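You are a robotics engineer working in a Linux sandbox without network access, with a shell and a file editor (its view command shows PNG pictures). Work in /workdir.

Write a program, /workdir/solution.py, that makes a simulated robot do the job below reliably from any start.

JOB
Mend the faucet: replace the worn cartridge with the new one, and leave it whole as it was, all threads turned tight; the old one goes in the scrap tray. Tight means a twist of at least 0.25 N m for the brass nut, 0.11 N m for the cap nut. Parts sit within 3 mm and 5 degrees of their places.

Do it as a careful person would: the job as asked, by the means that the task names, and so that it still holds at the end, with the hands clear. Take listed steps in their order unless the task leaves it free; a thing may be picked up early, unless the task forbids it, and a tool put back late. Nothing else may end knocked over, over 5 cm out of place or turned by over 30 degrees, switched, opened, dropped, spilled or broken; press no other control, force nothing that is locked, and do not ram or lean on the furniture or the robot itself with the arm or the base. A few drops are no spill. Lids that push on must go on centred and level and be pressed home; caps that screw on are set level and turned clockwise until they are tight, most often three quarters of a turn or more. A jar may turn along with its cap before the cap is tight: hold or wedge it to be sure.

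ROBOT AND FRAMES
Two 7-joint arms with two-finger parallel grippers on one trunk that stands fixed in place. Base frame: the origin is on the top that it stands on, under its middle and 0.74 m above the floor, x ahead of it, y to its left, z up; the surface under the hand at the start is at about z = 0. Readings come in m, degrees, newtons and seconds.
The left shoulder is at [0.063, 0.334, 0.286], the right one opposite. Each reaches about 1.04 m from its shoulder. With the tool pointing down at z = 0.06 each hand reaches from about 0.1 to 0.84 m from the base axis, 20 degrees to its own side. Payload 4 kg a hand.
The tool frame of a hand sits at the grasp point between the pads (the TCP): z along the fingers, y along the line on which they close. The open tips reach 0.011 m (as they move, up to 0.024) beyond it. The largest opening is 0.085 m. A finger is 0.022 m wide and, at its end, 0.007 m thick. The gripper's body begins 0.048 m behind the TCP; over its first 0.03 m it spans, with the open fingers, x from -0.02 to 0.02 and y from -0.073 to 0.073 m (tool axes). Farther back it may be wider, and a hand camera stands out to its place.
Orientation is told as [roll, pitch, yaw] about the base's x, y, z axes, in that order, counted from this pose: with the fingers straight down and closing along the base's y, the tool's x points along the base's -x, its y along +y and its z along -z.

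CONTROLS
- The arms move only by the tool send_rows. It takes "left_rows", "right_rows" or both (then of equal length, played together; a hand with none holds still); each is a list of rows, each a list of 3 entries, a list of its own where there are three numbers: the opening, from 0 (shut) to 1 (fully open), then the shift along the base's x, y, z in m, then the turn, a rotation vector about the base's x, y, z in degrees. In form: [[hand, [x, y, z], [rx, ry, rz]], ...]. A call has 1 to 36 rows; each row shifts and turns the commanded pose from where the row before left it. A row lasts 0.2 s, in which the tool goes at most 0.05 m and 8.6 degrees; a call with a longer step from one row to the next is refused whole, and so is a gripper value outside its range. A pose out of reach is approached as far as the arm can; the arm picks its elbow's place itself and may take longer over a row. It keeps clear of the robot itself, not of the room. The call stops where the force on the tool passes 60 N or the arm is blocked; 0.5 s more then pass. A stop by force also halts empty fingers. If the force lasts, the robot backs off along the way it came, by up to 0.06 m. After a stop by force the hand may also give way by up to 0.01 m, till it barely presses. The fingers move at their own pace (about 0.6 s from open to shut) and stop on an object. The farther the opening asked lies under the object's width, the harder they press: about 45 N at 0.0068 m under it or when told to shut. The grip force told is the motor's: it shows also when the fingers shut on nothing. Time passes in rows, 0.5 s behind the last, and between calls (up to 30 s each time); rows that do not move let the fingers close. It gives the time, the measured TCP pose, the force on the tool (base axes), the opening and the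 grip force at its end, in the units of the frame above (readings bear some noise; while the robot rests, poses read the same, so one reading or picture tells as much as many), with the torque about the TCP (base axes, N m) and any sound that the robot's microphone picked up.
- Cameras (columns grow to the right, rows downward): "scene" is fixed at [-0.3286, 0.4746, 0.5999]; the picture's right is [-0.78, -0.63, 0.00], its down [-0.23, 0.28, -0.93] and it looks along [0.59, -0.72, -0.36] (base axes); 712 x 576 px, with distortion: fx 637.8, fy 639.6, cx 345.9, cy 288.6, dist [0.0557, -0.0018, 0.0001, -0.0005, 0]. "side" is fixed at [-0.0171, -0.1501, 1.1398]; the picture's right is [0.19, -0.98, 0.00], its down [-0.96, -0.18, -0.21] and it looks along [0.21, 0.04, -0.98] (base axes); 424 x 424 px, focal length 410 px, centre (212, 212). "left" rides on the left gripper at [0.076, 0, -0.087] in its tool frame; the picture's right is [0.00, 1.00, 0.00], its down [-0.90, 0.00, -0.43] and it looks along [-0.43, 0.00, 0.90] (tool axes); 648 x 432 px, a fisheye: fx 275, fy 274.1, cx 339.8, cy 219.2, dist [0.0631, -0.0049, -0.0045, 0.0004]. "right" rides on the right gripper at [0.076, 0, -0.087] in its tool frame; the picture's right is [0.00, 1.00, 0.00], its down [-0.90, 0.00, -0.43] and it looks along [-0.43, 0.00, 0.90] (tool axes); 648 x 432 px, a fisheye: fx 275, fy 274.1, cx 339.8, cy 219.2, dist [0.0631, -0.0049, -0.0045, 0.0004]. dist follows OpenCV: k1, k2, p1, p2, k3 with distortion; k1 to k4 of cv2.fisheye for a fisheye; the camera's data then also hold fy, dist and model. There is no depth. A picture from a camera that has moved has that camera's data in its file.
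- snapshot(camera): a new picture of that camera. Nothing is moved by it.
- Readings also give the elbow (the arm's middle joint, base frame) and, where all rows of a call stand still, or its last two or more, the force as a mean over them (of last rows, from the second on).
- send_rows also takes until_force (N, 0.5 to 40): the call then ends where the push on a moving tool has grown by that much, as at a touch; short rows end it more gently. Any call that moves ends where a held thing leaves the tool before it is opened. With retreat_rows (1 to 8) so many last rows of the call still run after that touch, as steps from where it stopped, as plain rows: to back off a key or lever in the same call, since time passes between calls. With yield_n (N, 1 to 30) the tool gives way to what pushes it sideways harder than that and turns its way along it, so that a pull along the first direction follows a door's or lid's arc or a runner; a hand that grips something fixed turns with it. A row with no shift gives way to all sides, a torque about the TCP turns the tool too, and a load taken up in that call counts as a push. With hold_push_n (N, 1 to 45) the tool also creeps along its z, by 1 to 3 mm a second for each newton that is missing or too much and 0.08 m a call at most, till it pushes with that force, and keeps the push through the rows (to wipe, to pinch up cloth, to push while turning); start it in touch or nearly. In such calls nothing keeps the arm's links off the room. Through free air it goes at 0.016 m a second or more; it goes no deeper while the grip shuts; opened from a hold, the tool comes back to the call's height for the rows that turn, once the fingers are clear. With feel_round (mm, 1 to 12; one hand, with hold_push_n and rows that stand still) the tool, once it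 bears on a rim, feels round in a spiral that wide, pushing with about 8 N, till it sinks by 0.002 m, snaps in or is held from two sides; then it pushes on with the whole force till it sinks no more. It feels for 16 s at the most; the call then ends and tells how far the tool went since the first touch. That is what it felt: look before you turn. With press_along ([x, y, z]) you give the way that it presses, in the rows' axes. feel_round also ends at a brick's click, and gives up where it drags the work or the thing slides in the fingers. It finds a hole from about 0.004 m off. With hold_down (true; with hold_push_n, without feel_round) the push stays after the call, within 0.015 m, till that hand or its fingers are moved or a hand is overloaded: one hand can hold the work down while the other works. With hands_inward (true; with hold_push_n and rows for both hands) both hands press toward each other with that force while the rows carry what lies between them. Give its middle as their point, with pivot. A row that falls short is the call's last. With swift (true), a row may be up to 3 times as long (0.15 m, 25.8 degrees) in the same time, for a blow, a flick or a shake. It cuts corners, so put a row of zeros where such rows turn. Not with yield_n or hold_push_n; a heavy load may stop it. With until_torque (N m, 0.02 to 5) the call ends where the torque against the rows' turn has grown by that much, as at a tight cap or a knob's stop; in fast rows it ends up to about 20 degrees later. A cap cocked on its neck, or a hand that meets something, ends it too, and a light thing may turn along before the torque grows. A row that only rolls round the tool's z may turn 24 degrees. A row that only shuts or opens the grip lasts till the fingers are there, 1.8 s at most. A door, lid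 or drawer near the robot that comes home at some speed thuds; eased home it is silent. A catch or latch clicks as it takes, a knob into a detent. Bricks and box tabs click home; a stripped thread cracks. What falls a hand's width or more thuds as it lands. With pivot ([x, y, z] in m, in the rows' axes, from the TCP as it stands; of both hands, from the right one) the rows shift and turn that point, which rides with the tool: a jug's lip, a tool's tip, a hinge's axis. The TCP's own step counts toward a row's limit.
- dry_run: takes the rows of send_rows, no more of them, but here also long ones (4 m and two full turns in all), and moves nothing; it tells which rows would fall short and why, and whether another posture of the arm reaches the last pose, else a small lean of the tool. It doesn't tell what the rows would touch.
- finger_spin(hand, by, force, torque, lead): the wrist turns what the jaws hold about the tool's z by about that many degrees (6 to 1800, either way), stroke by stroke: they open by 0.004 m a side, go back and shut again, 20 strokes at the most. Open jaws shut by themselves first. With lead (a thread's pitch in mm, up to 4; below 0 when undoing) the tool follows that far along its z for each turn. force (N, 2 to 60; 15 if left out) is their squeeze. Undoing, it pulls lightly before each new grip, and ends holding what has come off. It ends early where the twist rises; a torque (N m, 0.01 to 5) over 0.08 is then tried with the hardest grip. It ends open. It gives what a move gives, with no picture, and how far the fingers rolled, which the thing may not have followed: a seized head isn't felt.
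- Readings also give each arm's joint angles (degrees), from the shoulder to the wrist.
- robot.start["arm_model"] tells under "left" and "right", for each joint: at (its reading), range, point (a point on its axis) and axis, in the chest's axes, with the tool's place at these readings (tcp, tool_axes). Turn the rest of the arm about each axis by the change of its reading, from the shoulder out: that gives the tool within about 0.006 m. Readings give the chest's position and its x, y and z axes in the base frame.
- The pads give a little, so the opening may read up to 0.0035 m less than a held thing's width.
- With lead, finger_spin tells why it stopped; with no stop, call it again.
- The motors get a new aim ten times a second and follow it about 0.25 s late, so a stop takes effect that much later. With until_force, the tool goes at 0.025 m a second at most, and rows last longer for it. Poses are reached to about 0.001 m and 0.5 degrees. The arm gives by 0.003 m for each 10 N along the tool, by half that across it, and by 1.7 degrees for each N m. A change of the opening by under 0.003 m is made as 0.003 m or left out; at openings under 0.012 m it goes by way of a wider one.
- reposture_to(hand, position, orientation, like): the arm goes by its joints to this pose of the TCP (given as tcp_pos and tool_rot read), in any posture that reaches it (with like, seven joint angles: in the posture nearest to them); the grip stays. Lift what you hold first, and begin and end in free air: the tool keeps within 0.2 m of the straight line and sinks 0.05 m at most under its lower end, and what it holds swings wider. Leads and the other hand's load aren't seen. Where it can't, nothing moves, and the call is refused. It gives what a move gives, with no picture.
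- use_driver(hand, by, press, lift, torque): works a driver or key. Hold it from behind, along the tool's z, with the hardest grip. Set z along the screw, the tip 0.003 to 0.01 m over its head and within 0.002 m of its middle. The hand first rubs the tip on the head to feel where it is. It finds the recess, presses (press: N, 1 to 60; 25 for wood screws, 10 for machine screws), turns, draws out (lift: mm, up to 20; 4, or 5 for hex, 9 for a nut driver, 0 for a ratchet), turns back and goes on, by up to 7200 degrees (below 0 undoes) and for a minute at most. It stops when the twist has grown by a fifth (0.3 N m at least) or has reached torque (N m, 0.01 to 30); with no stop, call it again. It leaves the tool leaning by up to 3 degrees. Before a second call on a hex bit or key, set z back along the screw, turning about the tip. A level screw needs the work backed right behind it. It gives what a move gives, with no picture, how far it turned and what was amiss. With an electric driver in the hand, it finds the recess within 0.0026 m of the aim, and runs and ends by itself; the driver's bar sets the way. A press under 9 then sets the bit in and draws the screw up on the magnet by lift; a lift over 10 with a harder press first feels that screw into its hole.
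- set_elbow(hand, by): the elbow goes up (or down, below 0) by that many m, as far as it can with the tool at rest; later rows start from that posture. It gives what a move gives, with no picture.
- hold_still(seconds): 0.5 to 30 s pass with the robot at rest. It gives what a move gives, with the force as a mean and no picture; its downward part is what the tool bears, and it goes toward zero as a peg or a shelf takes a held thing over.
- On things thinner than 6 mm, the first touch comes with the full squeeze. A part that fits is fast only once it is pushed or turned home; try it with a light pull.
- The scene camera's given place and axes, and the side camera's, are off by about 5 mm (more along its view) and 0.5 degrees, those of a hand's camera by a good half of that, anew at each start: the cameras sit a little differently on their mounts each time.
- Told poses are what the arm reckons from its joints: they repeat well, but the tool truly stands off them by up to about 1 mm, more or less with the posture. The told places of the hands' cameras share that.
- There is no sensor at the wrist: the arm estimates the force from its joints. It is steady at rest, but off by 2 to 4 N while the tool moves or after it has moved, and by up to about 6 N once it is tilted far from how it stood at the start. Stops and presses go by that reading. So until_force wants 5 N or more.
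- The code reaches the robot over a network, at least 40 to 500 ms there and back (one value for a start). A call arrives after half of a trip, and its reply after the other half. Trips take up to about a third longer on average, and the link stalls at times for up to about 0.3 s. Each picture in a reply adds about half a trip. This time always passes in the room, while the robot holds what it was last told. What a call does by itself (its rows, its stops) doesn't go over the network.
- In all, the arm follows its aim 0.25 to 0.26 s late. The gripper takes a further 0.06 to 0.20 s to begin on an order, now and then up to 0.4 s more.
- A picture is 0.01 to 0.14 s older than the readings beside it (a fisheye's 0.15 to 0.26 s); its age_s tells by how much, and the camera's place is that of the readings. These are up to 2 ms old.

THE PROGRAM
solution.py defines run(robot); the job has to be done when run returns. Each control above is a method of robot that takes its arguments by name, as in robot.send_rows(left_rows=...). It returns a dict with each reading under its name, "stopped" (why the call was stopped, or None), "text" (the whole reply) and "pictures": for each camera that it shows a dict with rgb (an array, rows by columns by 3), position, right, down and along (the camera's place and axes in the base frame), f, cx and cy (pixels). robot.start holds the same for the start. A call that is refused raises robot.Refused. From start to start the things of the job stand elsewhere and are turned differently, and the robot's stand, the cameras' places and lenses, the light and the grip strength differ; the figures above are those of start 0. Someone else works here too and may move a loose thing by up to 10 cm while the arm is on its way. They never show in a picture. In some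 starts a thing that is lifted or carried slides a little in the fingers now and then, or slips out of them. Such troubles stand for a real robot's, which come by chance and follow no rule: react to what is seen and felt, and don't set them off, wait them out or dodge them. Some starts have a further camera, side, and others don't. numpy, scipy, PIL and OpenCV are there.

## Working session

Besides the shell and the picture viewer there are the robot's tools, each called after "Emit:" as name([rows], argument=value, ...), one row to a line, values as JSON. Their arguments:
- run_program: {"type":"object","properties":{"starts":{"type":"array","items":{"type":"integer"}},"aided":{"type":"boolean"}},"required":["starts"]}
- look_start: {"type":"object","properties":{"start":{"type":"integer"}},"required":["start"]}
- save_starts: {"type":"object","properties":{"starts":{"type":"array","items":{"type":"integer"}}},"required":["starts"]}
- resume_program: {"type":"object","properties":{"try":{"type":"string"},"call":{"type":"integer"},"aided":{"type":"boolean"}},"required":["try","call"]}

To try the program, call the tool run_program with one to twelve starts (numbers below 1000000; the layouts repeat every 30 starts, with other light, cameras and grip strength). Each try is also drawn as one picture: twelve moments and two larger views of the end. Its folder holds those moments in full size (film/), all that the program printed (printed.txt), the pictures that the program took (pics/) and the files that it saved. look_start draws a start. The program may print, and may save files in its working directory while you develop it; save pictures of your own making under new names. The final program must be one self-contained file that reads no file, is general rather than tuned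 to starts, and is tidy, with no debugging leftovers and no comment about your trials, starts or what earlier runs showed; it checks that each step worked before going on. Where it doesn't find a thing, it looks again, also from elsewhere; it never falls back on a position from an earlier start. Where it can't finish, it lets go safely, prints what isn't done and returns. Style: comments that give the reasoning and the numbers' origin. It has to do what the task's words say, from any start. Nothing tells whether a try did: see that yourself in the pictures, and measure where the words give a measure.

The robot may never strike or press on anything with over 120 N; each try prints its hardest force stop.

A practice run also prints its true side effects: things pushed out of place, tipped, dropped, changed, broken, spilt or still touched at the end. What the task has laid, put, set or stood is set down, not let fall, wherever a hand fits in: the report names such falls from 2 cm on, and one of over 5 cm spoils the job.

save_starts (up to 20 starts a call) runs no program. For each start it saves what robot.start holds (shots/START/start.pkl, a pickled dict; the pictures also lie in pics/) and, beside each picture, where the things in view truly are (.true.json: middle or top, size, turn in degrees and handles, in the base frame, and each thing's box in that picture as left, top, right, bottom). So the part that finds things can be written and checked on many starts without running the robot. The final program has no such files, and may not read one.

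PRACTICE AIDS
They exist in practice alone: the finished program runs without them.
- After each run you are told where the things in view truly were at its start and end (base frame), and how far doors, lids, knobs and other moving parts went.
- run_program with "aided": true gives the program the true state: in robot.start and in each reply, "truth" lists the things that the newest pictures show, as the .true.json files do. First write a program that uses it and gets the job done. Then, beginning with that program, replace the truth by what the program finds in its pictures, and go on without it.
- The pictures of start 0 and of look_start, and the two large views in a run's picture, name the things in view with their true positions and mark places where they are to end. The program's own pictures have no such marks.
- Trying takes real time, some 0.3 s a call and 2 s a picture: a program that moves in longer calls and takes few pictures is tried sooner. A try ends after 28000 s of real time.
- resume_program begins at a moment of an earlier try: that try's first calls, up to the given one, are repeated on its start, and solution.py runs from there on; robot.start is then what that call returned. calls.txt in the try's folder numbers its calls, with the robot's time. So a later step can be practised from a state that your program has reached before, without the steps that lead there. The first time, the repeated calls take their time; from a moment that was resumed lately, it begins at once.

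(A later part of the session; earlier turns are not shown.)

```bash
cd /workdir; ls -la . src dev; cat src/00_head.py; cat src/10_arm.py
```

```text
.:
total 52
drwxr-xr-x  9 agent agent  4096 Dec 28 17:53 .
drwxr-xr-x 22 root  root   4096 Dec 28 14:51 ..
drwxr-xr-x  2 agent agent  4096 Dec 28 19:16 dev
drwxr-xr-x  2 agent agent  4096 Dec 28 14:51 pics
drwxr-xr-x 26 agent agent  4096 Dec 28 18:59 runs
drwxr-xr-x 32 agent agent  4096 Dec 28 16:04 shots
-rw-r--r--  1 agent agent 12874 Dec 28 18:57 solution.py
drwxr-xr-x  2 agent agent  4096 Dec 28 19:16 src
drwxr-xr-x  3 agent agent  4096 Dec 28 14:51 start0
drwxr-xr-x  2 agent agent  4096 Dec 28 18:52 tmp

dev:
total 124
drwxr-xr-x 2 agent agent  4096 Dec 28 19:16 .
drwxr-xr-x 9 agent agent  4096 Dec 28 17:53 ..
-rw-r--r-- 1 agent agent   850 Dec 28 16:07 e1.py
-rw-r--r-- 1 agent agent   703 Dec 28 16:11 e2.py
-rw-r--r-- 1 agent agent   183 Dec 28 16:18 e3.py
-rw-r--r-- 1 agent agent  2250 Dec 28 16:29 e4.py
-rw-r--r-- 1 agent agent  2555 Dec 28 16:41 e5.py
-rw-r--r-- 1 agent agent  2755 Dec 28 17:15 e6.py
-rw-r--r-- 1 agent agent  3393 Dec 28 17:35 e7.py
-rw-r--r-- 1 agent agent  2395 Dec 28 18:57 e8.py
-rw-r--r-- 1 agent agent  1640 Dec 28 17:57 fake.py
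-rw-r--r-- 1 agent agent 12190 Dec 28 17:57 job0.py
-rw-r--r-- 1 agent agent  3440 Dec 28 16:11 lib0.py
-rw-r--r-- 1 agent agent   915 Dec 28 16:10 mont.py
-rw-r--r-- 1 agent agent   132 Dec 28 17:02 pr.sh
-rw-r--r-- 1 agent agent   935 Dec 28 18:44 sh.py
-rw-r--r-- 1 agent agent   902 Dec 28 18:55 shapes.py
-rw-r--r-- 1 agent agent   298 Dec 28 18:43 short.sh
-rw-r--r-- 1 agent agent  3422 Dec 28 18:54 t_cal.py
-rw-r--r-- 1 agent agent  1356 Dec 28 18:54 t_geo.py
-rw-r--r-- 1 agent agent  2218 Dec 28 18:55 t_geo2.py
-rw-r--r-- 1 agent agent   956 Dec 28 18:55 t_geo3.py
-rw-r--r-- 1 agent agent  1515 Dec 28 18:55 t_hand.py
-rw-r--r-- 1 agent agent  1950 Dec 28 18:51 t_map.py
-rw-r--r-- 1 agent agent  1062 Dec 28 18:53 t_noise.py
-rw-r--r-- 1 agent agent  1057 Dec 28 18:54 t_pad.py
-rw-r--r-- 1 agent agent  1965 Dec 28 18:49 t_slab.py
-rw-r--r-- 1 agent agent  1288 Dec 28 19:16 t_survey.py
-rw-r--r-- 1 agent agent  1502 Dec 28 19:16 v0.py

src:
total 56
drwxr-xr-x 2 agent agent  4096 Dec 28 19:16 .
drwxr-xr-x 9 agent agent  4096 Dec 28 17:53 ..
-rw-r--r-- 1 agent agent   764 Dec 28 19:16 00_head.py
-rw-r--r-- 1 agent agent 10404 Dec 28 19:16 10_arm.py
-rw-r--r-- 1 agent agent 11503 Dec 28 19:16 20_sight.py
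-rw-r--r-- 1 agent agent  4783 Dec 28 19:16 30_parts.py
-rw-r--r-- 1 agent agent  8676 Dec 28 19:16 35_find.py
"""Replaces the faucet's worn cartridge.

The right arm does the work and sees with its own camera. It finds the faucet,
the new cartridge and the tray, and learns on the faucet how that camera sits.
Cap nut, lever, dome and brass nut come off and are laid on free spots of the
bench; the worn cartridge goes in the tray; the new one and the four parts go
on in the reverse order. A loose part is looked for anew before each grip and
measured in the fingers before it is fitted, so one that was moved, slid or
dropped is simply fetched from where it is.
"""
import copy
import functools
from dataclasses import dataclass

import cv2
import numpy as np
from scipy import ndimage
from scipy.optimize import least_squares
from scipy.spatial.transform import Rotation

# ---------------------------------------------------------------------------
# Poses (4 x 4 matrices; metres and degrees)
# ---------------------------------------------------------------------------

UP = np.array([0.0, 0.0, 1.0])
FINGERS_DOWN = np.diag([-1.0, 1.0, -1.0])  # the tool's axes at orientation [0, 0, 0]


def turned(vector):
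    return Rotation.from_rotvec(vector, degrees=True).as_matrix()


def frame(position=(0, 0, 0), rotation=np.eye(3)):
    pose = np.eye(4)
    pose[:3, :3], pose[:3, 3] = rotation, position
    return pose


def tool_pose(position, yaw, tilt=0.0):
    """Tilt turns the hand about its closing line; above 0 it raises the camera."""
    return frame(position, turned(yaw * UP) @ turned([0, tilt, 0]) @ FINGERS_DOWN)


def shifted(pose, shift):
    return frame(pose[:3, 3] + shift, pose[:3, :3])


def at_height(pose, z):
    return shifted(pose, (z - pose[2, 3]) * UP)


def spun(pose, angle, centre):
    """The pose turned about the vertical through centre."""
    centre = np.array([centre[0], centre[1], 0.0])
    rotation = turned(angle * UP)
    return frame(centre - rotation @ centre, rotation) @ pose


def placed(pose, points):
    return np.asarray(points) @ pose[:3, :3].T + pose[:3, 3]


def bearing(vector):
    return np.degrees(np.arctan2(vector[1], vector[0]))


def wrapped(angle):
    return (angle + 180.0) % 360.0 - 180.0


def angle_between(a, b):
    return np.degrees(np.arccos(np.clip(np.dot(a, b) / np.linalg.norm(a) / np.linalg.norm(b), -1, 1)))


# ---------------------------------------------------------------------------
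# One arm
# ---------------------------------------------------------------------------

WIDEST = 0.085


class Trouble(Exception):
    """A step did not work."""


class Slipped(Trouble):
    """The part is no longer between the fingers."""


def tip_reach(gap):
    """How far the fingertips stand beyond the TCP.

    They swing on 57 mm links, from 11 mm when open to 24 mm when shut.
    """
    return 0.011 + 0.942 * (np.sqrt(0.05715 ** 2 - (gap / 2 - 0.005) ** 2) - 0.0431)


class Arm:
    """Moves one arm and keeps track of the pose that it was last told to take."""

    STEP, TURN, ROLL = 0.045, 8.3, 23.0  # a row's limits, with a little in hand

    def __init__(self, robot, side):
        self.robot, self.side = robot, side
        self.reply = robot.start
        model = robot.start["arm_model"][side]
        points = np.array(model["point"]) + robot.start["chest position"]
        self.shoulder = np.array([points[0, 0], points[0, 1], points[1, 2]])
        self.upper_arm = np.linalg.norm(points[3] - points[1])
        self.forearm = np.linalg.norm(points[5] - points[3])
        self.hand = np.linalg.norm(np.subtract(model["tcp"], model["point"][5]))
        self.limits = np.array(model["range"])
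        self.mirror = np.sign(model["axis"][0][2])  # the arms count joints 1 and 7 in opposite senses
        self.aim = self.pose
        self.gap = WIDEST
        self.holding = None  # the width of what the fingers should have between them
        self.sounds = []

    def read(self, name):
        return self.reply[f"{self.side}_{name}"]

    @property
    def pose(self):
        rotation = Rotation.from_euler("xyz", self.read("tool_rot"), degrees=True).as_matrix()
        return frame(self.read("tcp_pos"), rotation @ FINGERS_DOWN)

    @property
    def push(self):
        """The upward force on the tool."""
        return self.read("wrist_force")[2]

    # The arm works with its elbow up. A pose is then best told by its distance
    # and bearing from the shoulder, its height, the wrist's roll and the lean
    # of the tool: paths that are straight in these keep off the arm's own
    # column and never wind the wrist beyond its range.

    def _polar(self, pose):
        offset = pose[:3, 3] - self.shoulder
        x, y, z, w = Rotation.from_matrix(pose[:3, :3] @ FINGERS_DOWN).as_quat()
        yaw = 2 * np.degrees(np.arctan2(z, w))
        lean = Rotation.from_matrix(turned(-yaw * UP) @ pose[:3, :3] @ FINGERS_DOWN).as_rotvec(degrees=True)
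        roll = wrapped(yaw - bearing(offset) + 180)
        return np.array([np.hypot(*offset[:2]), bearing(offset), pose[2, 3], roll, lean[0], lean[1]])

    def _unpolar(self, polar):
        distance, direction, z, roll, lean_x, lean_y = polar
        position = self.shoulder + turned(direction * UP)[:, 0] * distance
        rotation = turned((roll + direction - 180) * UP) @ turned([lean_x, lean_y, 0]) @ FINGERS_DOWN
        return frame([position[0], position[1], z], rotation)

    def roll_of(self, pose):
        """The wrist's roll: 0 with the camera on the far side from the shoulder."""
        return self._polar(pose)[3]

    def rolled(self, position, roll):
        """The fingers-down pose at a position with that roll."""
        return tool_pose(position, roll + bearing(np.subtract(position, self.shoulder)) - 180)

    def joints_for(self, pose):
        """The elbow-up joint angles for a pose, or None where the arm can't take it."""
        wrist = pose[:3, 3] - self.hand * pose[:3, 2] - self.shoulder
        span, out = np.linalg.norm(wrist), np.hypot(*wrist[:2])
        a, b = self.upper_arm, self.forearm
        elbow = np.degrees(np.arccos(np.clip((span ** 2 - a * a - b * b) / (2 * a * b), -1, 1)))
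        inner = np.degrees(np.arccos(np.clip((span ** 2 + a * a - b * b) / (2 * a * span), -1, 1)))
        shoulder = angle_between(wrist, UP) - inner
        forearm = turned(bearing(wrist) * UP) @ turned([0, shoulder + elbow, 0])
        twist, bend, roll = Rotation.from_matrix(forearm.T @ pose[:3, :3]).as_euler("ZYZ", degrees=True)
        joints = np.array([self.mirror * bearing(wrist), shoulder, 0, elbow,
                           -self.mirror * twist, bend, -self.mirror * wrapped(roll - 180)])
        spare = np.minimum(joints - self.limits[:, 0], self.limits[:, 1] - joints)
        # Near the first joint's axis and at full stretch, small moves take large swings.
        if out < 0.13 or elbow < 25 or bend < 10 or (spare < [30, 5, 0, 1.0, 60, 5, 20]).any():
            return None
        return joints

    def _note(self, reply):
        self.reply = reply
        self.sounds += [line for line in reply["text"].splitlines() if line.startswith("heard")]
        stopped = reply["stopped"]
        if stopped and "on the row's line" in stopped:
            self.aim = at_height(self.aim, self.pose[2, 3])
        elif stopped:
            self.aim = self.pose
        if self.holding and (self.read("opening") < self.holding - 0.004 or "left the tool" in (stopped or "")):
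            self.holding = None
            raise Slipped("the part slipped out of the fingers")
        return stopped

    def _row(self, start, end):
        turn = Rotation.from_matrix(end[:3, :3] @ start[:3, :3].T).as_rotvec(degrees=True)
        return [float(np.clip(self.gap / WIDEST, 0, 1)), (end[:3, 3] - start[:3, 3]).tolist(), turn.tolist()]

    def _play(self, poses, **until):
        """Sends a row for each pose; returns why it stopped early, or None."""
        for first in range(0, len(poses), 36):
            part = poses[first:first + 36]
            rows = [self._row(a, b) for a, b in zip([self.aim] + part, part)]
            reply = self.robot.send_rows(**{f"{self.side}_rows": rows}, **until)
            self.aim = part[-1]
            if "short by" in reply["text"] and not reply["stopped"]:
                reply = dict(reply, stopped="the pose is out of reach")
            stopped = self._note(reply)
            if stopped:
                return stopped
        return None

    def _path(self, start, goal, step):
        a, b = self._polar(start), self._polar(goal)
        only_roll = np.allclose(np.delete(a - b, 3), 0, atol=1e-4) and np.abs(a[4:]).max() < 0.5
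        count = 1
        while True:
            poses = [self._unpolar(a + (b - a) * k / count) for k in range(1, count + 1)]
            rows = [self._row(p, q) for p, q in zip([start] + poses, poses)]
            excess = max(max(np.linalg.norm(shift) / step,
                             np.linalg.norm(turn) / (self.ROLL if only_roll else self.TURN))
                         for _, shift, turn in rows)
            if excess <= 1:
                return poses
            count = max(count + 1, int(count * excess))

    def move(self, *goals, step=STEP, gap=None):
        """Goes through free air by way of the goals."""
        if gap is not None:
            self.gap = gap
        poses = []
        for goal in goals:
            poses += self._path(poses[-1] if poses else self.aim, goal, step)
        stopped = self._play(poses + [poses[-1]])  # a still row lets the arm settle
        if stopped:
            raise Trouble(f"the {self.side} arm was stopped: {stopped}")

    def nudge(self, rise):
        """One small step up or down, in touch with something."""
        return self._play([shifted(self.aim, rise * UP)])

    def lower(self, z, force=6.0):
        """Sinks slowly to z at most; tells whether it touched something on the way."""
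        return bool(self._play(self._path(self.aim, at_height(self.aim, z), 0.003), until_force=force))

    def twist(self, angle, centre, rise=0.0, pace=ROLL):
        """Turns the hand about the vertical through centre, rising as it goes."""
        count = int(np.ceil(abs(angle) / pace))
        return self._play([shifted(spun(self.aim, angle * k / count, centre), rise * k / count * UP)
                           for k in range(1, count + 1)])

    def set_gap(self, gap):
        self.gap, self.holding = min(gap, WIDEST), None
        self._play([self.aim])

    def grip(self, width):
        """Shuts hard on something of that width; tells whether it is there."""
        self.set_gap(max(width - 0.014, 0.0))
        if abs(self.read("opening") - width) < 0.0035:
            self.holding = self.read("opening")
        return self.holding is not None

    def unfold(self, goal):
        """Goes to the goal in the elbow-up posture, whatever the posture was."""
        orientation = Rotation.from_matrix(goal[:3, :3] @ FINGERS_DOWN).as_euler("xyz", degrees=True)
        reply = self.robot.reposture_to(hand=self.side, position=goal[:3, 3].tolist(),
                                        orientation=orientation.tolist(), like=self.joints_for(goal).tolist())
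        self.aim = goal
        self._note(reply)
```

```bash
cd /workdir; cat src/20_sight.py
```

```text
# ---------------------------------------------------------------------------
# Pictures from a hand's camera
# ---------------------------------------------------------------------------

def grid(half, cell):
    """Points on a level rectangle round the origin, rows along y."""
    x, y = np.meshgrid(*[np.arange(-round(h / cell), round(h / cell) + 1) * cell for h in half])
    return np.stack([x, y, np.zeros_like(x)], -1)


def circle(radius, count):
    angles = np.linspace(0, 2 * np.pi, count, endpoint=False)
    return radius * np.c_[np.cos(angles), np.sin(angles), np.zeros(count)]


def moved(pose, change):
    """The pose shifted along and turned about its own axes."""
    return pose @ frame(change[:3], turned(change[3:]))


def sampled(image, pixels):
    """The image between its pixels; 0 outside."""
    return ndimage.map_coordinates(image, [pixels[..., 1], pixels[..., 0]], order=1)


def told_place(picture):
    axes = Rotation.from_matrix(np.c_[picture["right"], picture["down"], picture["along"]])
    return frame(picture["position"], axes.as_matrix())


class View:
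    """One picture, with the tool's pose and the gap between the fingers as they were."""

    def __init__(self, picture, tool, gap, mount):
        self.lens, self.tool, self.gap = picture, tool, gap
        self.mount = mount  # the camera's pose in the tool's frame; all its views share it
        self.rgb = picture["rgb"].astype(np.float32)
        # On a root scale an edge between two blacks counts as much as one between two greys.
        self.tones = np.sqrt(cv2.GaussianBlur(self.rgb, (0, 0), 0.6) + 8)

    @property
    def camera(self):
        return self.tool @ self.mount

    def remounted(self, change):
        view = copy.copy(self)
        view.mount = moved(self.mount, change)
        return view

    def project(self, points):
        camera, lens = self.camera, self.lens
        x, y, z = np.moveaxis((points - camera[:3, 3]) @ camera[:3, :3], -1, 0)
        out = np.hypot(x, y) + 1e-12
        angle = np.minimum(np.arctan2(out, z), 1.5)
        scale = angle * np.polyval([*lens["dist"][::-1], 1], angle ** 2) / out
        return np.stack([lens["cx"] + lens["f"] * scale * x, lens["cy"] + lens["fy"] * scale * y], -1)

    def shows(self, points):
        """Whether points lie in the picture and aren't behind the gripper."""
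        pixels = self.project(points)
        shown = ((pixels > 4) & (pixels < np.subtract(self.rgb.shape[1::-1], 5))).all(-1)
        shown &= np.hypot(pixels[..., 0] - self.lens["cx"], pixels[..., 1] - self.lens["cy"]) < 1.16 * self.lens["f"]
        to_tool = np.linalg.inv(self.tool)
        eye = placed(to_tool, self.camera[:3, 3])
        rays = placed(to_tool, points) - eye
        rays[..., 1] = np.abs(rays[..., 1]) + 1e-9  # the gripper's halves mirror each other
        eye[1] = 0.0
        pad, tip = self.gap / 2, tip_reach(self.gap)
        for box in (([-0.012, pad - 0.0005, -0.05], [0.012, pad + 0.017, tip + 0.001]),  # finger
                    ([-0.021, pad - 0.002, -0.09], [0.021, pad + 0.042, tip - 0.042]),  # its links
                    ([-0.04, 0.0, -0.12], [0.035, 0.07, -0.063])):  # body
            low, high = ((np.array(corner) - eye) / rays for corner in box)
            shown &= np.minimum(low, high).max(-1) > np.minimum(np.maximum(low, high).min(-1), 1)
        return shown

    def colours(self, pixels, image=None):
        image = self.rgb if image is None else image
        return np.stack([sampled(image[..., k], pixels) for k in range(3)], -1)

    def lie_of_edges(self):
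        """Per pixel: the direction across the edge there, as a doubled angle, short where the edge is faint."""
        down, right = np.gradient(self.tones, axis=(0, 1))
        slope = right + 1j * down
        lie, power = (ndimage.gaussian_filter(a.sum(-1), 1.0) for a in (slope ** 2, np.abs(slope) ** 2))
        return lie / (power + 0.2 ** 2)

    def roughness(self):
        """Per pixel: by what share the brightness changes to the next."""
        return np.hypot(*np.gradient(cv2.GaussianBlur(np.log(self.rgb.mean(-1) + 10), (0, 0), 1.2)))

    def tints(self):
        """Per pixel: the logarithm of its colour against the bench's, which takes out light and colour cast."""
        below = (grid((0.25, 0.25), 0.01) + self.tool[:3, 3] * [1, 1, 0]).reshape(-1, 3)
        pixels = self.project(below[self.shows(below)])
        plain = sampled(self.roughness, pixels) < 0.02
        bench = np.median(self.colours(pixels[plain]) if plain.any() else self.rgb.reshape(-1, 3), 0)
        return np.log((cv2.GaussianBlur(self.rgb, (0, 0), 1.2) + 10) / (bench + 10))

    def bare(self):
        """Per pixel: 1 on wide, plain stretches of the bench's colour, in light or shade."""
        brightness = self.tints.mean(-1)
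        plain = (np.ptp(self.tints, axis=-1) < 0.09) & (np.abs(brightness + 0.1) < 0.45) & (self.roughness < 0.022)
        disc = cv2.getStructuringElement(cv2.MORPH_ELLIPSE, (7, 7))
        stretches, _ = ndimage.label(cv2.erode(plain.astype(np.uint8), disc))
        wide = (np.bincount(stretches.ravel()) > 2500)[stretches] & (stretches > 0)
        return cv2.dilate(wide.astype(np.float32), disc)

    def tinted(self, tint, points):
        """Whether the picture has that tint at the points."""
        return tint(*np.moveaxis(self.colours(self.project(points), self.tints), -1, 0)) & self.shows(points)

    def edge_offsets(self, pixels, normals, reach):
        """For each pixel: how far along its normal the likeliest edge lies, and how clear it is (0 to 1)."""
        steps = np.arange(-reach - 1, reach + 1.01, 0.5)
        across = pixels[:, None] + steps[:, None] * normals[:, None]
        along = normals[:, None, ::-1] * [1, -1]
        profile = np.mean([self.colours(across + k * along, self.tones) for k in (-1, 0, 1)], 0)
        slope = np.linalg.norm(profile[:, 2:] - profile[:, :-2], axis=-1)
        before, here, after, steps = slope[:, :-2], slope[:, 1:-1], slope[:, 2:], steps[2:-2]
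        clear = here ** 2 / (here ** 2 + 0.3 ** 2) * ((here >= before) & (here > after))  # grain stays under 0.2
        best = np.argmax(clear * here ** 0.3 * np.exp(-(steps / reach) ** 2), 1)
        before, here, after, clear = (a[np.arange(len(best)), best] for a in (before, here, after, clear))
        return steps[best] + 0.25 * (after - before) / np.maximum(2 * here - before - after, 1e-6), clear


class Shape:
    """The edges that a thing shows, in its own frame.

    drums: (radius, bottom, top) of the upright cylinders that it is made of,
    rings: (radius, height) of the circles that show on it, or (radius, height, x, y),
    lines: (one end, the other end) of its straight edges.
    """

    def __init__(self, drums=(), rings=(), lines=(), flanks=False):
        self.drums, self.rings, self.lines, self.flanks = drums, rings, lines, flanks

    def edges(self, view, pose):
        """Points on the edges that the view shows, and the edges' directions there."""
        eye = placed(np.linalg.inv(pose), view.camera[:3, 3])
        points, ways, lines = [], [], list(self.lines)
        for radius, z, x, y in ((*ring, 0, 0)[:4] for ring in self.rings):
            spokes = circle(1, int(16 + 2500 * radius))
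            points.append(radius * spokes + [x, y, z])
            ways.append(np.cross(UP, spokes))
        for radius, bottom, top in self.drums if self.flanks else ():
            graze = np.degrees(np.arccos(min(radius / np.hypot(*eye[:2]), 1)))
            for side in (-1, 1):
                foot = turned((bearing(eye) + side * graze) * UP)[:, 0] * radius
                lines.append((foot + bottom * UP, foot + top * UP))
        for start, end in np.array(lines, float):
            length = np.linalg.norm(end - start)
            points.append(np.linspace(start, end, int(3 + 400 * length))[1:-1])
            ways.append(np.tile((end - start) / length, (len(points[-1]), 1)))
        points, ways = np.vstack(points), np.vstack(ways)
        rays = points[:, None] + np.linspace(0.01, 0.8, 80)[:, None] * (eye - points)[:, None]
        shown = np.ones(len(points), bool)
        for radius, bottom, top in self.drums:
            shown &= ~((np.hypot(rays[..., 0], rays[..., 1]) < radius - 0.0001)
                       & (rays[..., 2] > bottom) & (rays[..., 2] < top)).any(1)
        shown &= view.shows(placed(pose, points))
        return points[shown], ways[shown]


def matches(view, shape, pose, shifts):
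    """How well the shape's edges fit the picture (1 at best) for each of the shifts of its pose."""
    points, ways = shape.edges(view, pose)
    total = np.zeros(shifts.shape[:-1])
    chosen = range(0, len(points), 1 + len(points) // 80)
    for k in chosen:
        here, on = (view.project(placed(pose, points[k] + slide * ways[k]) + shifts) for slide in (0, 1e-4))
        along = (on - here) @ [1, 1j]
        column, row = np.moveaxis(np.clip(np.round(here), 0, np.subtract(view.rgb.shape[1::-1], 1)).astype(int), -1, 0)
        total -= (view.lie_of_edges[row, column] * along.conj() / along).real
    return total / max(len(chosen), 20)


def sought(view, shape, pose, within, cell):
    """The pose shifted, level, to where the shape's edges fit best, and how well they fit there."""
    shifts = grid((within, within), cell).reshape(-1, 3)
    fits = matches(view, shape, pose, shifts)
    return shifted(pose, shifts[fits.argmax()]), fits.max()


def align(scene, spread, reaches):
    """Fits numbers so that the edges of known shapes lie on those in the pictures.

    scene(numbers) lists (view, shape, pose); the numbers are expected within
    spread of 0. Edges are sought within each of the reaches (pixels) in turn.
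    Returns the numbers and, for each entry of the scene, the share of its edges that was found.
    """
    spread = np.array(spread, float)
    scaled = np.zeros(len(spread))
    for reach in reaches:
        entries = scene(scaled * spread)
        edges = [shape.edges(view, pose) for view, shape, pose in entries]

        def pixels(numbers, slide=0.0):
            return np.vstack([view.project(placed(pose, points + slide * ways))
                              for (view, _, pose), (points, ways) in zip(scene(numbers * spread), edges)])

        here = pixels(scaled)
        normals = (pixels(scaled, 1e-4) - here)[:, ::-1] * [1, -1]
        normals /= np.linalg.norm(normals, axis=1, keepdims=True)
        cuts = np.cumsum([len(points) for points, _ in edges])[:-1]
        offsets, clear = np.hstack([view.edge_offsets(p, n, reach) for (view, _, _), p, n
                                    in zip(entries, np.split(here, cuts), np.split(normals, cuts))])
        slopes = np.stack([((pixels(scaled + 1e-3 * unit) - here) * normals).sum(1) / 1e-3
                           for unit in np.eye(len(spread))], 1)
        step = np.zeros(len(spread))
        for leeway in reach * np.array([1, 0.6, 0.4, 0.3, 0.25, 0.25]):
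            weights = clear / (1 + ((offsets - slopes @ step) / leeway) ** 2) ** 2
            weighed = slopes.T * weights
            step = np.linalg.solve(weighed @ slopes + np.eye(len(spread)), weighed @ offsets - scaled)
        scaled = scaled + step
    found = clear * (np.abs(offsets - slopes @ step) < 0.8)
    return scaled * spread, [part.sum() / max(len(part), 10) for part in np.split(found, cuts)]
```

```bash
cd /workdir; cat src/30_parts.py; cat src/35_find.py
```

```text
# ---------------------------------------------------------------------------
# The faucet and its parts
#
# Sizes were measured with the fingers and the hand's camera. A part's frame
# has its origin in the middle of its foot and z up its axis; the faucet's lies
# on the bench under that axis, with x along spout and handle.
# ---------------------------------------------------------------------------

def black(red, green, blue):
    return np.maximum(red, np.maximum(green, blue)) < -0.35


def yellow(red, green, blue):
    return (green - blue > 0.3) & (red - green < 0.45) & (red > -0.3)


def bright_blue(red, green, blue):
    return (blue - red > 0.55) & (blue > -0.55)


def bright_red(red, green, blue):
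    return (red - green > 0.65) & (green - blue < 0.3)


def colourless(red, green, blue):
    return ~(yellow(red, green, blue) | bright_blue(red, green, blue) | bright_red(red, green, blue))


@dataclass(eq=False)
class Part:
    name: str
    width: float  # where the fingers take it
    height: float
    pinch: float  # the height of the grip's middle above its foot
    low: float  # the fingertips stay this far above its foot
    seat: float  # the height of its foot in the whole faucet
    rest: float  # how far above its seat it rests before it is turned or pressed home
    snag: float  # the highest that its foot is when it can catch on something on the way down
    shape: Shape
    tint: object  # its colour, ...
    face: tuple  # ... and a ring (radius, height) that shows it
    pitch: float = 0.0  # of its thread
    tight: float = 0.0  # the twist that its thread needs
    press_gap: float = 0.0  # the gap at which the fingertips press it home

    def grasp(self, yaw, tilt=0.0):
        """The tool's pose in the part's frame; a tilted finger's corner keeps as high as a straight one's end."""
        rotation = tool_pose(0, yaw, tilt)[:3, :3]
        tilt = np.radians(tilt)
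        beyond = (self.pinch - self.low - 0.011 * abs(np.sin(tilt))) / np.cos(tilt)
        return frame(self.pinch * UP - rotation[:, 2] * (tip_reach(self.width) - beyond), rotation)


CARTRIDGE = [(0.0172, 0, 0.044), (0.0126, 0.044, 0.062), (0.0049, 0.062, 0.088), (0.0034, 0.088, 0.099)]
CARTRIDGE_RINGS = [(0.0172, 0), (0.017, 0.0442), (0.0127, 0.0442), (0.0126, 0.062)]
HUB = Shape([(0.0195, 0, 0.026)], [(0.0196, 0.0261), (0.0056, 0.026)])
HANDLE = [([0.024, y, 0.0225], [0.094, y, 0.0225]) for y in (-0.0076, 0.0076)]
HANDLE += [([0.095, -0.007, 0.0225], [0.095, 0.007, 0.0225])]

CAP = Part("cap nut", 0.027, 0.015, pinch=0.008, low=0.002, seat=0.189, rest=0.0045, snag=0.2,
           shape=Shape([(0.0105, 0, 0.0147), (0.0125, 0, 0.0118)], [(0.0106, 0.0148), (0.0127, 0.0119), (0.0132, 0)]),
           tint=black, face=(0.007, 0.015), pitch=0.001, tight=0.11)
LEVER = Part("lever", 0.040, 0.026, pinch=0.013, low=0.003, seat=0.163, rest=0.0015, snag=0.2,
             shape=Shape(HUB.drums, HUB.rings + [(0.02, 0)], HANDLE),
             tint=colourless, face=(0.013, 0.026), press_gap=0.018)
DOME = Part("dome", 0.055, 0.032, pinch=0.012, low=0.004, seat=0.129, rest=0.0013, snag=0.162,
            shape=Shape([(0.027, 0, 0.018)], [(0.0274, 0), (0.0133, 0.0322)]),
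            tint=colourless, face=(0.019, 0.03), press_gap=0.028)
NUT = Part("brass nut", 0.047, 0.018, pinch=0.009, low=0.002, seat=0.130, rest=0.0043, snag=0.162,
           shape=Shape([(0.0235, 0, 0.0178)], [(0.0236, 0.0178), (0.0131, 0.018), (0.0237, 0)]),
           tint=yellow, face=(0.018, 0.018), pitch=0.0015, tight=0.25)
WORN = Part("worn cartridge", 0.025, 0.1, pinch=0.056, low=0.048, seat=0.098, rest=0.0, snag=0.142,
            shape=Shape(CARTRIDGE, CARTRIDGE_RINGS, flanks=True), tint=colourless, face=(0.004, 0.02))
NEW = Part("new cartridge", 0.025, 0.1, pinch=0.056, low=0.048, seat=0.098, rest=0.0, snag=0.142,
           shape=Shape(CARTRIDGE, CARTRIDGE_RINGS + [(0.0171, 0.0068)], flanks=True),
           tint=bright_blue, face=(0.004, 0.01))

THREAD = 1080  # both nuts have three turns from first bite to seat

# The faucet stands on a slab of 0.22 by 0.14 m with a dark screw in each corner.
SLAB_TOP = 0.03
SCREWS = np.array([[x, y, SLAB_TOP] for x in (-0.055, 0.135) for y in (-0.055, 0.055)])
SLAB = Shape([(0.028, SLAB_TOP, 0.16), (0.021, 0.16, 0.204)], [(0.004, z, x, y) for x, y, z in SCREWS])
# The cap's foot merges with its own image in the chrome, and the cap hides the lever's hole.
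SEATED_CAP = Shape(CAP.shape.drums, CAP.shape.rings[:2])
CAPPED_HUB = Shape([(0.0135, 0.026, 0.041)], [(0.0195, 0.026)])

TRAY_HALF, TRAY_RIM, TRAY_FLOOR = (0.065, 0.055), 0.032, 0.004

# A lever is nearly in balance on its hub; it also lies tipped forward, on the end of its handle.
TIPPED = frame([0.02, 0, 0], turned([0, 11, 0])) @ frame([-0.02, 0, 0])


# ---------------------------------------------------------------------------
# Finding things
# ---------------------------------------------------------------------------

def bench_points(cell, z=0.0):
    """All that the arm can reach of the bench, and a little more."""
    return grid((0.45, 0.66), cell) + [0.35, -0.1, z]


def peak(scores, points):
    """The highest score and its point."""
    return scores.max(), points.reshape(-1, 3)[scores.argmax()]


def find_faucet(views):
    """The faucet's frame, to about 5 mm, or None.

    It is where four dark dots lie like the slab's screws, with bare bench all
    round them and something black at the height of the cap.
    """
    cell = 0.002
    points = grid((0.3, 0.5), cell) + [0.32, -0.05, 0]

    def at(image, offset):
        return cv2.warpAffine(image, np.float32([[1, 0, -offset[0] / cell], [0, 1, -offset[1] / cell]]),
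                              image.shape[::-1])

    dots, cap, bare = (np.zeros(points.shape[:2], np.float32) for _ in range(3))
    for view in views:
        level = points + SLAB_TOP * UP
        grey = cv2.GaussianBlur(sampled(view.rgb.mean(-1), view.project(level)) + 5, (0, 0), 0.8)
        around = np.sort([at(grey, offset) for offset in circle(0.009, 12)], 0)[1]
        darker = np.clip(1 - grey / (around + 1), 0, 0.4) * view.shows(level)
        dots += ndimage.gaussian_filter(ndimage.maximum_filter(darker, 4), 1) / len(views)
        dark = ndimage.minimum_filter(view.tinted(black, points + 0.2 * UP), 5)
        cap += ndimage.maximum_filter(dark, 7) / len(views)
        bare = np.maximum(bare, sampled(view.bare, view.project(points)) * view.shows(points))
    margin = [[0.04 + 0.15 * x, 0.11 * y, 0] for x in (-1, 0, 1) for y in (-1, 0, 1) if x or y]
    found = []
    for yaw in range(0, 360, 2):
        turn = turned(yaw * UP)
        screws = np.mean([np.sqrt(at(dots, turn @ screw)) for screw in SCREWS], 0) ** 2
        free = np.mean([at(bare, turn @ spot) for spot in margin], 0)
        found.append((*peak(screws * np.sqrt(cap) * free * (1 - bare), points), turn))
    score, position, turn = max(found, key=lambda entry: entry[0])
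    return frame(position, turn) if score > 0.03 else None


def calibrate(views, faucet):
    """Sets the views' camera mount right and returns the faucet's exact frame, or None.

    The views go round the faucet. A wrong mount makes screws and cap wander
    with the hand; with the right one they stand still.
    """
    mount, marks = views[0].mount, []
    for view in views:
        slab, _ = sought(view, SLAB, faucet, 0.016, 0.001)
        cap, _ = sought(view, SEATED_CAP, shifted(faucet, CAP.seat * UP), 0.016, 0.0007)
        marks.append(view.project(np.vstack([placed(slab, SCREWS), placed(cap, CAP.height * UP)])))
    spread = np.array([0.003, 0.003, 0.005, 0.5, 0.5, 0.5, 0.01, 0.01, 3])

    def slab_frame(numbers):
        return moved(faucet, [numbers[6], numbers[7], 0, 0, 0, numbers[8]])

    def misses(numbers):
        points = placed(slab_frame(numbers), np.vstack([SCREWS, (CAP.seat + CAP.height) * UP]))
        pixels = [view.remounted(numbers[:6]).project(points) for view in views]
        return np.r_[np.subtract(pixels, marks).ravel(), numbers / spread]

    numbers = least_squares(misses, np.zeros(9), x_scale=spread, loss="cauchy", f_scale=1.5).x
    mount[:], faucet = moved(mount, numbers[:6]), slab_frame(numbers)

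    # The arm's idea of upright is a little off, so the top gets a place of its own: that is where the work is.
    def top_frame(numbers):
        return slab_frame(numbers) @ frame([numbers[9], numbers[10], 0])

    def scene(numbers):
        top = top_frame(numbers)
        return [(view.remounted(numbers[:6]), shape, pose) for view in views for shape, pose in (
            (SLAB, slab_frame(numbers)), (SEATED_CAP, shifted(top, CAP.seat * UP)),
            (CAPPED_HUB, shifted(top, LEVER.seat * UP)))]

    numbers, shares = align(scene, [*spread, 0.001, 0.001], (3, 2, 1.5, 1.5))
    mount[:] = moved(mount, numbers[:6])
    return top_frame(numbers) if np.reshape(shares, (-1, 3)).mean(0).min() > 0.3 else None


def find_tray(views):
    """The frame of the red rectangle of the tray's size, or None."""
    cell = 0.004
    points = bench_points(cell, TRAY_RIM)
    red = np.sum([view.tinted(bright_red, points) for view in views], 0)
    shown = np.sum([view.shows(points) for view in views], 0)
    share = (red / np.maximum(shown, min(len(views), 2))).astype(np.float32)
    found = []
    for yaw in range(0, 180, 6):
        outside = (np.abs(grid((0.11, 0.11), cell) @ turned(yaw * UP))[..., :2] - TRAY_HALF).max(-1)
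        pattern = ((outside < 0) - 0.5 * ((outside > 0.008) & (outside < 0.03))) / (outside < 0).sum()
        found.append((*peak(cv2.filter2D(share, -1, pattern), points), turned(yaw * UP)))
    score, position, turn = max(found, key=lambda entry: entry[0])
    return at_height(frame(position, turn), 0) if score > 0.3 else None


def find_blue(views):
    """Roughly where the new cartridge's blue body stands, or None."""
    points = bench_points(0.004, 0.025)
    blue = np.sum([view.tinted(bright_blue, points) for view in views], 0) / len(views)
    score, position = peak(ndimage.gaussian_filter(blue, 2), points)
    return at_height(frame(position), 0) if score > 0.15 else None


def settled(view, part, pose):
    """Refines a rough pose of a part that rests on something level; also gives the share of its edges found."""
    def posed(numbers):
        return shifted(spun(pose, numbers[2], pose[:3, 3]), [numbers[0], numbers[1], 0])

    numbers, (share,) = align(lambda n: [(view, part.shape, posed(n))], (0.003, 0.003, 3), (3, 2, 1.5))
    return posed(numbers), share


def find_part(view, part, near, within, is_free=None):
    """The pose of a part that stands within that distance of a pose, or None."""
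    upright = frame([near[0, 3], near[1, 3], 0])
    cell = 0.0045 * np.linalg.norm(view.camera[:3, 3] - upright[:3, 3])  # a little over a pixel
    shifts = grid((within, within), cell).reshape(-1, 3)
    face = circle(part.face[0], 8) + part.face[1] * UP + upright[:3, 3]
    likely = view.tinted(part.tint, shifts[:, None] + face).mean(1) > 0.6
    likely &= sampled(view.bare, view.project(face.mean(0) + shifts)) < 0.5
    if is_free:
        likely &= is_free(upright[:3, 3] + shifts)
    shifts = shifts[likely]
    fits = matches(view, HUB if part is LEVER else part.shape, upright, shifts)
    found = []
    while len(found) < 3 and len(shifts):
        shift = shifts[fits.argmax()]
        apart = np.linalg.norm(shifts - shift, axis=1) > 0.006
        shifts, fits = shifts[apart], fits[apart]
        pose = shifted(upright, shift)
        found += [settled(view, part, lie) for lie in (lever_lies(view, pose) if part is LEVER else [pose])]
    pose, share = max(found, key=lambda entry: entry[1], default=(None, 0))
    return (pose if share > 0.42 else None), share


def lever_lies(view, hub):
    """The likeliest poses, level and tipped, of a lever whose hub's top shows where it would at that pose."""
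    top = placed(hub, LEVER.height * UP)
    sight = top - view.camera[:3, 3]
    handle, lies = Shape(HUB.drums, lines=HANDLE), []
    for lie in (np.eye(4), TIPPED):
        poses = [frame(rotation=turned(yaw * UP)) @ lie for yaw in np.arange(0, 360, 1.5)]
        misses = [top - placed(pose, LEVER.height * UP) for pose in poses]
        poses = [shifted(pose, miss - sight * miss[2] / sight[2]) for pose, miss in zip(poses, misses)]
        lies.append(max(poses, key=lambda pose: matches(view, handle, pose, np.zeros((1, 3)))[0]))
    return lies


def find_in_hand(view, part, held):
    """The part's pose in the tool's frame, or None; held is where it was thought to be.

    The pads centre it and keep it square to them, but it can slide and turn between them.
    """
    pinch = placed(held, part.pinch * UP)

    def posed(numbers):
        slide, drop, swing, spin = numbers
        swung = frame([pinch[0] + slide, 0, pinch[2] + drop], turned([0, swing, 0])) @ frame(-pinch)
        return swung @ held @ frame(rotation=turned(spin * UP))

    found = []
    for drop, swing in ((0, 0), (0.003, 0), (-0.003, 0), (0.006, 0), (0, 5), (0, -5)):
        start = np.array([0, drop, swing, 0])
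        numbers, (share,) = align(lambda n: [(view, part.shape, view.tool @ posed(start + n))],
                                  (0.001, 0.003, 4, 3), (6, 4, 2.5, 1.5, 1.5))
        found.append((share - 0.03 * bool(drop or swing), posed(start + numbers)))
    share, pose = max(found, key=lambda entry: entry[0])
    return (pose if share > 0.35 else None), share
```

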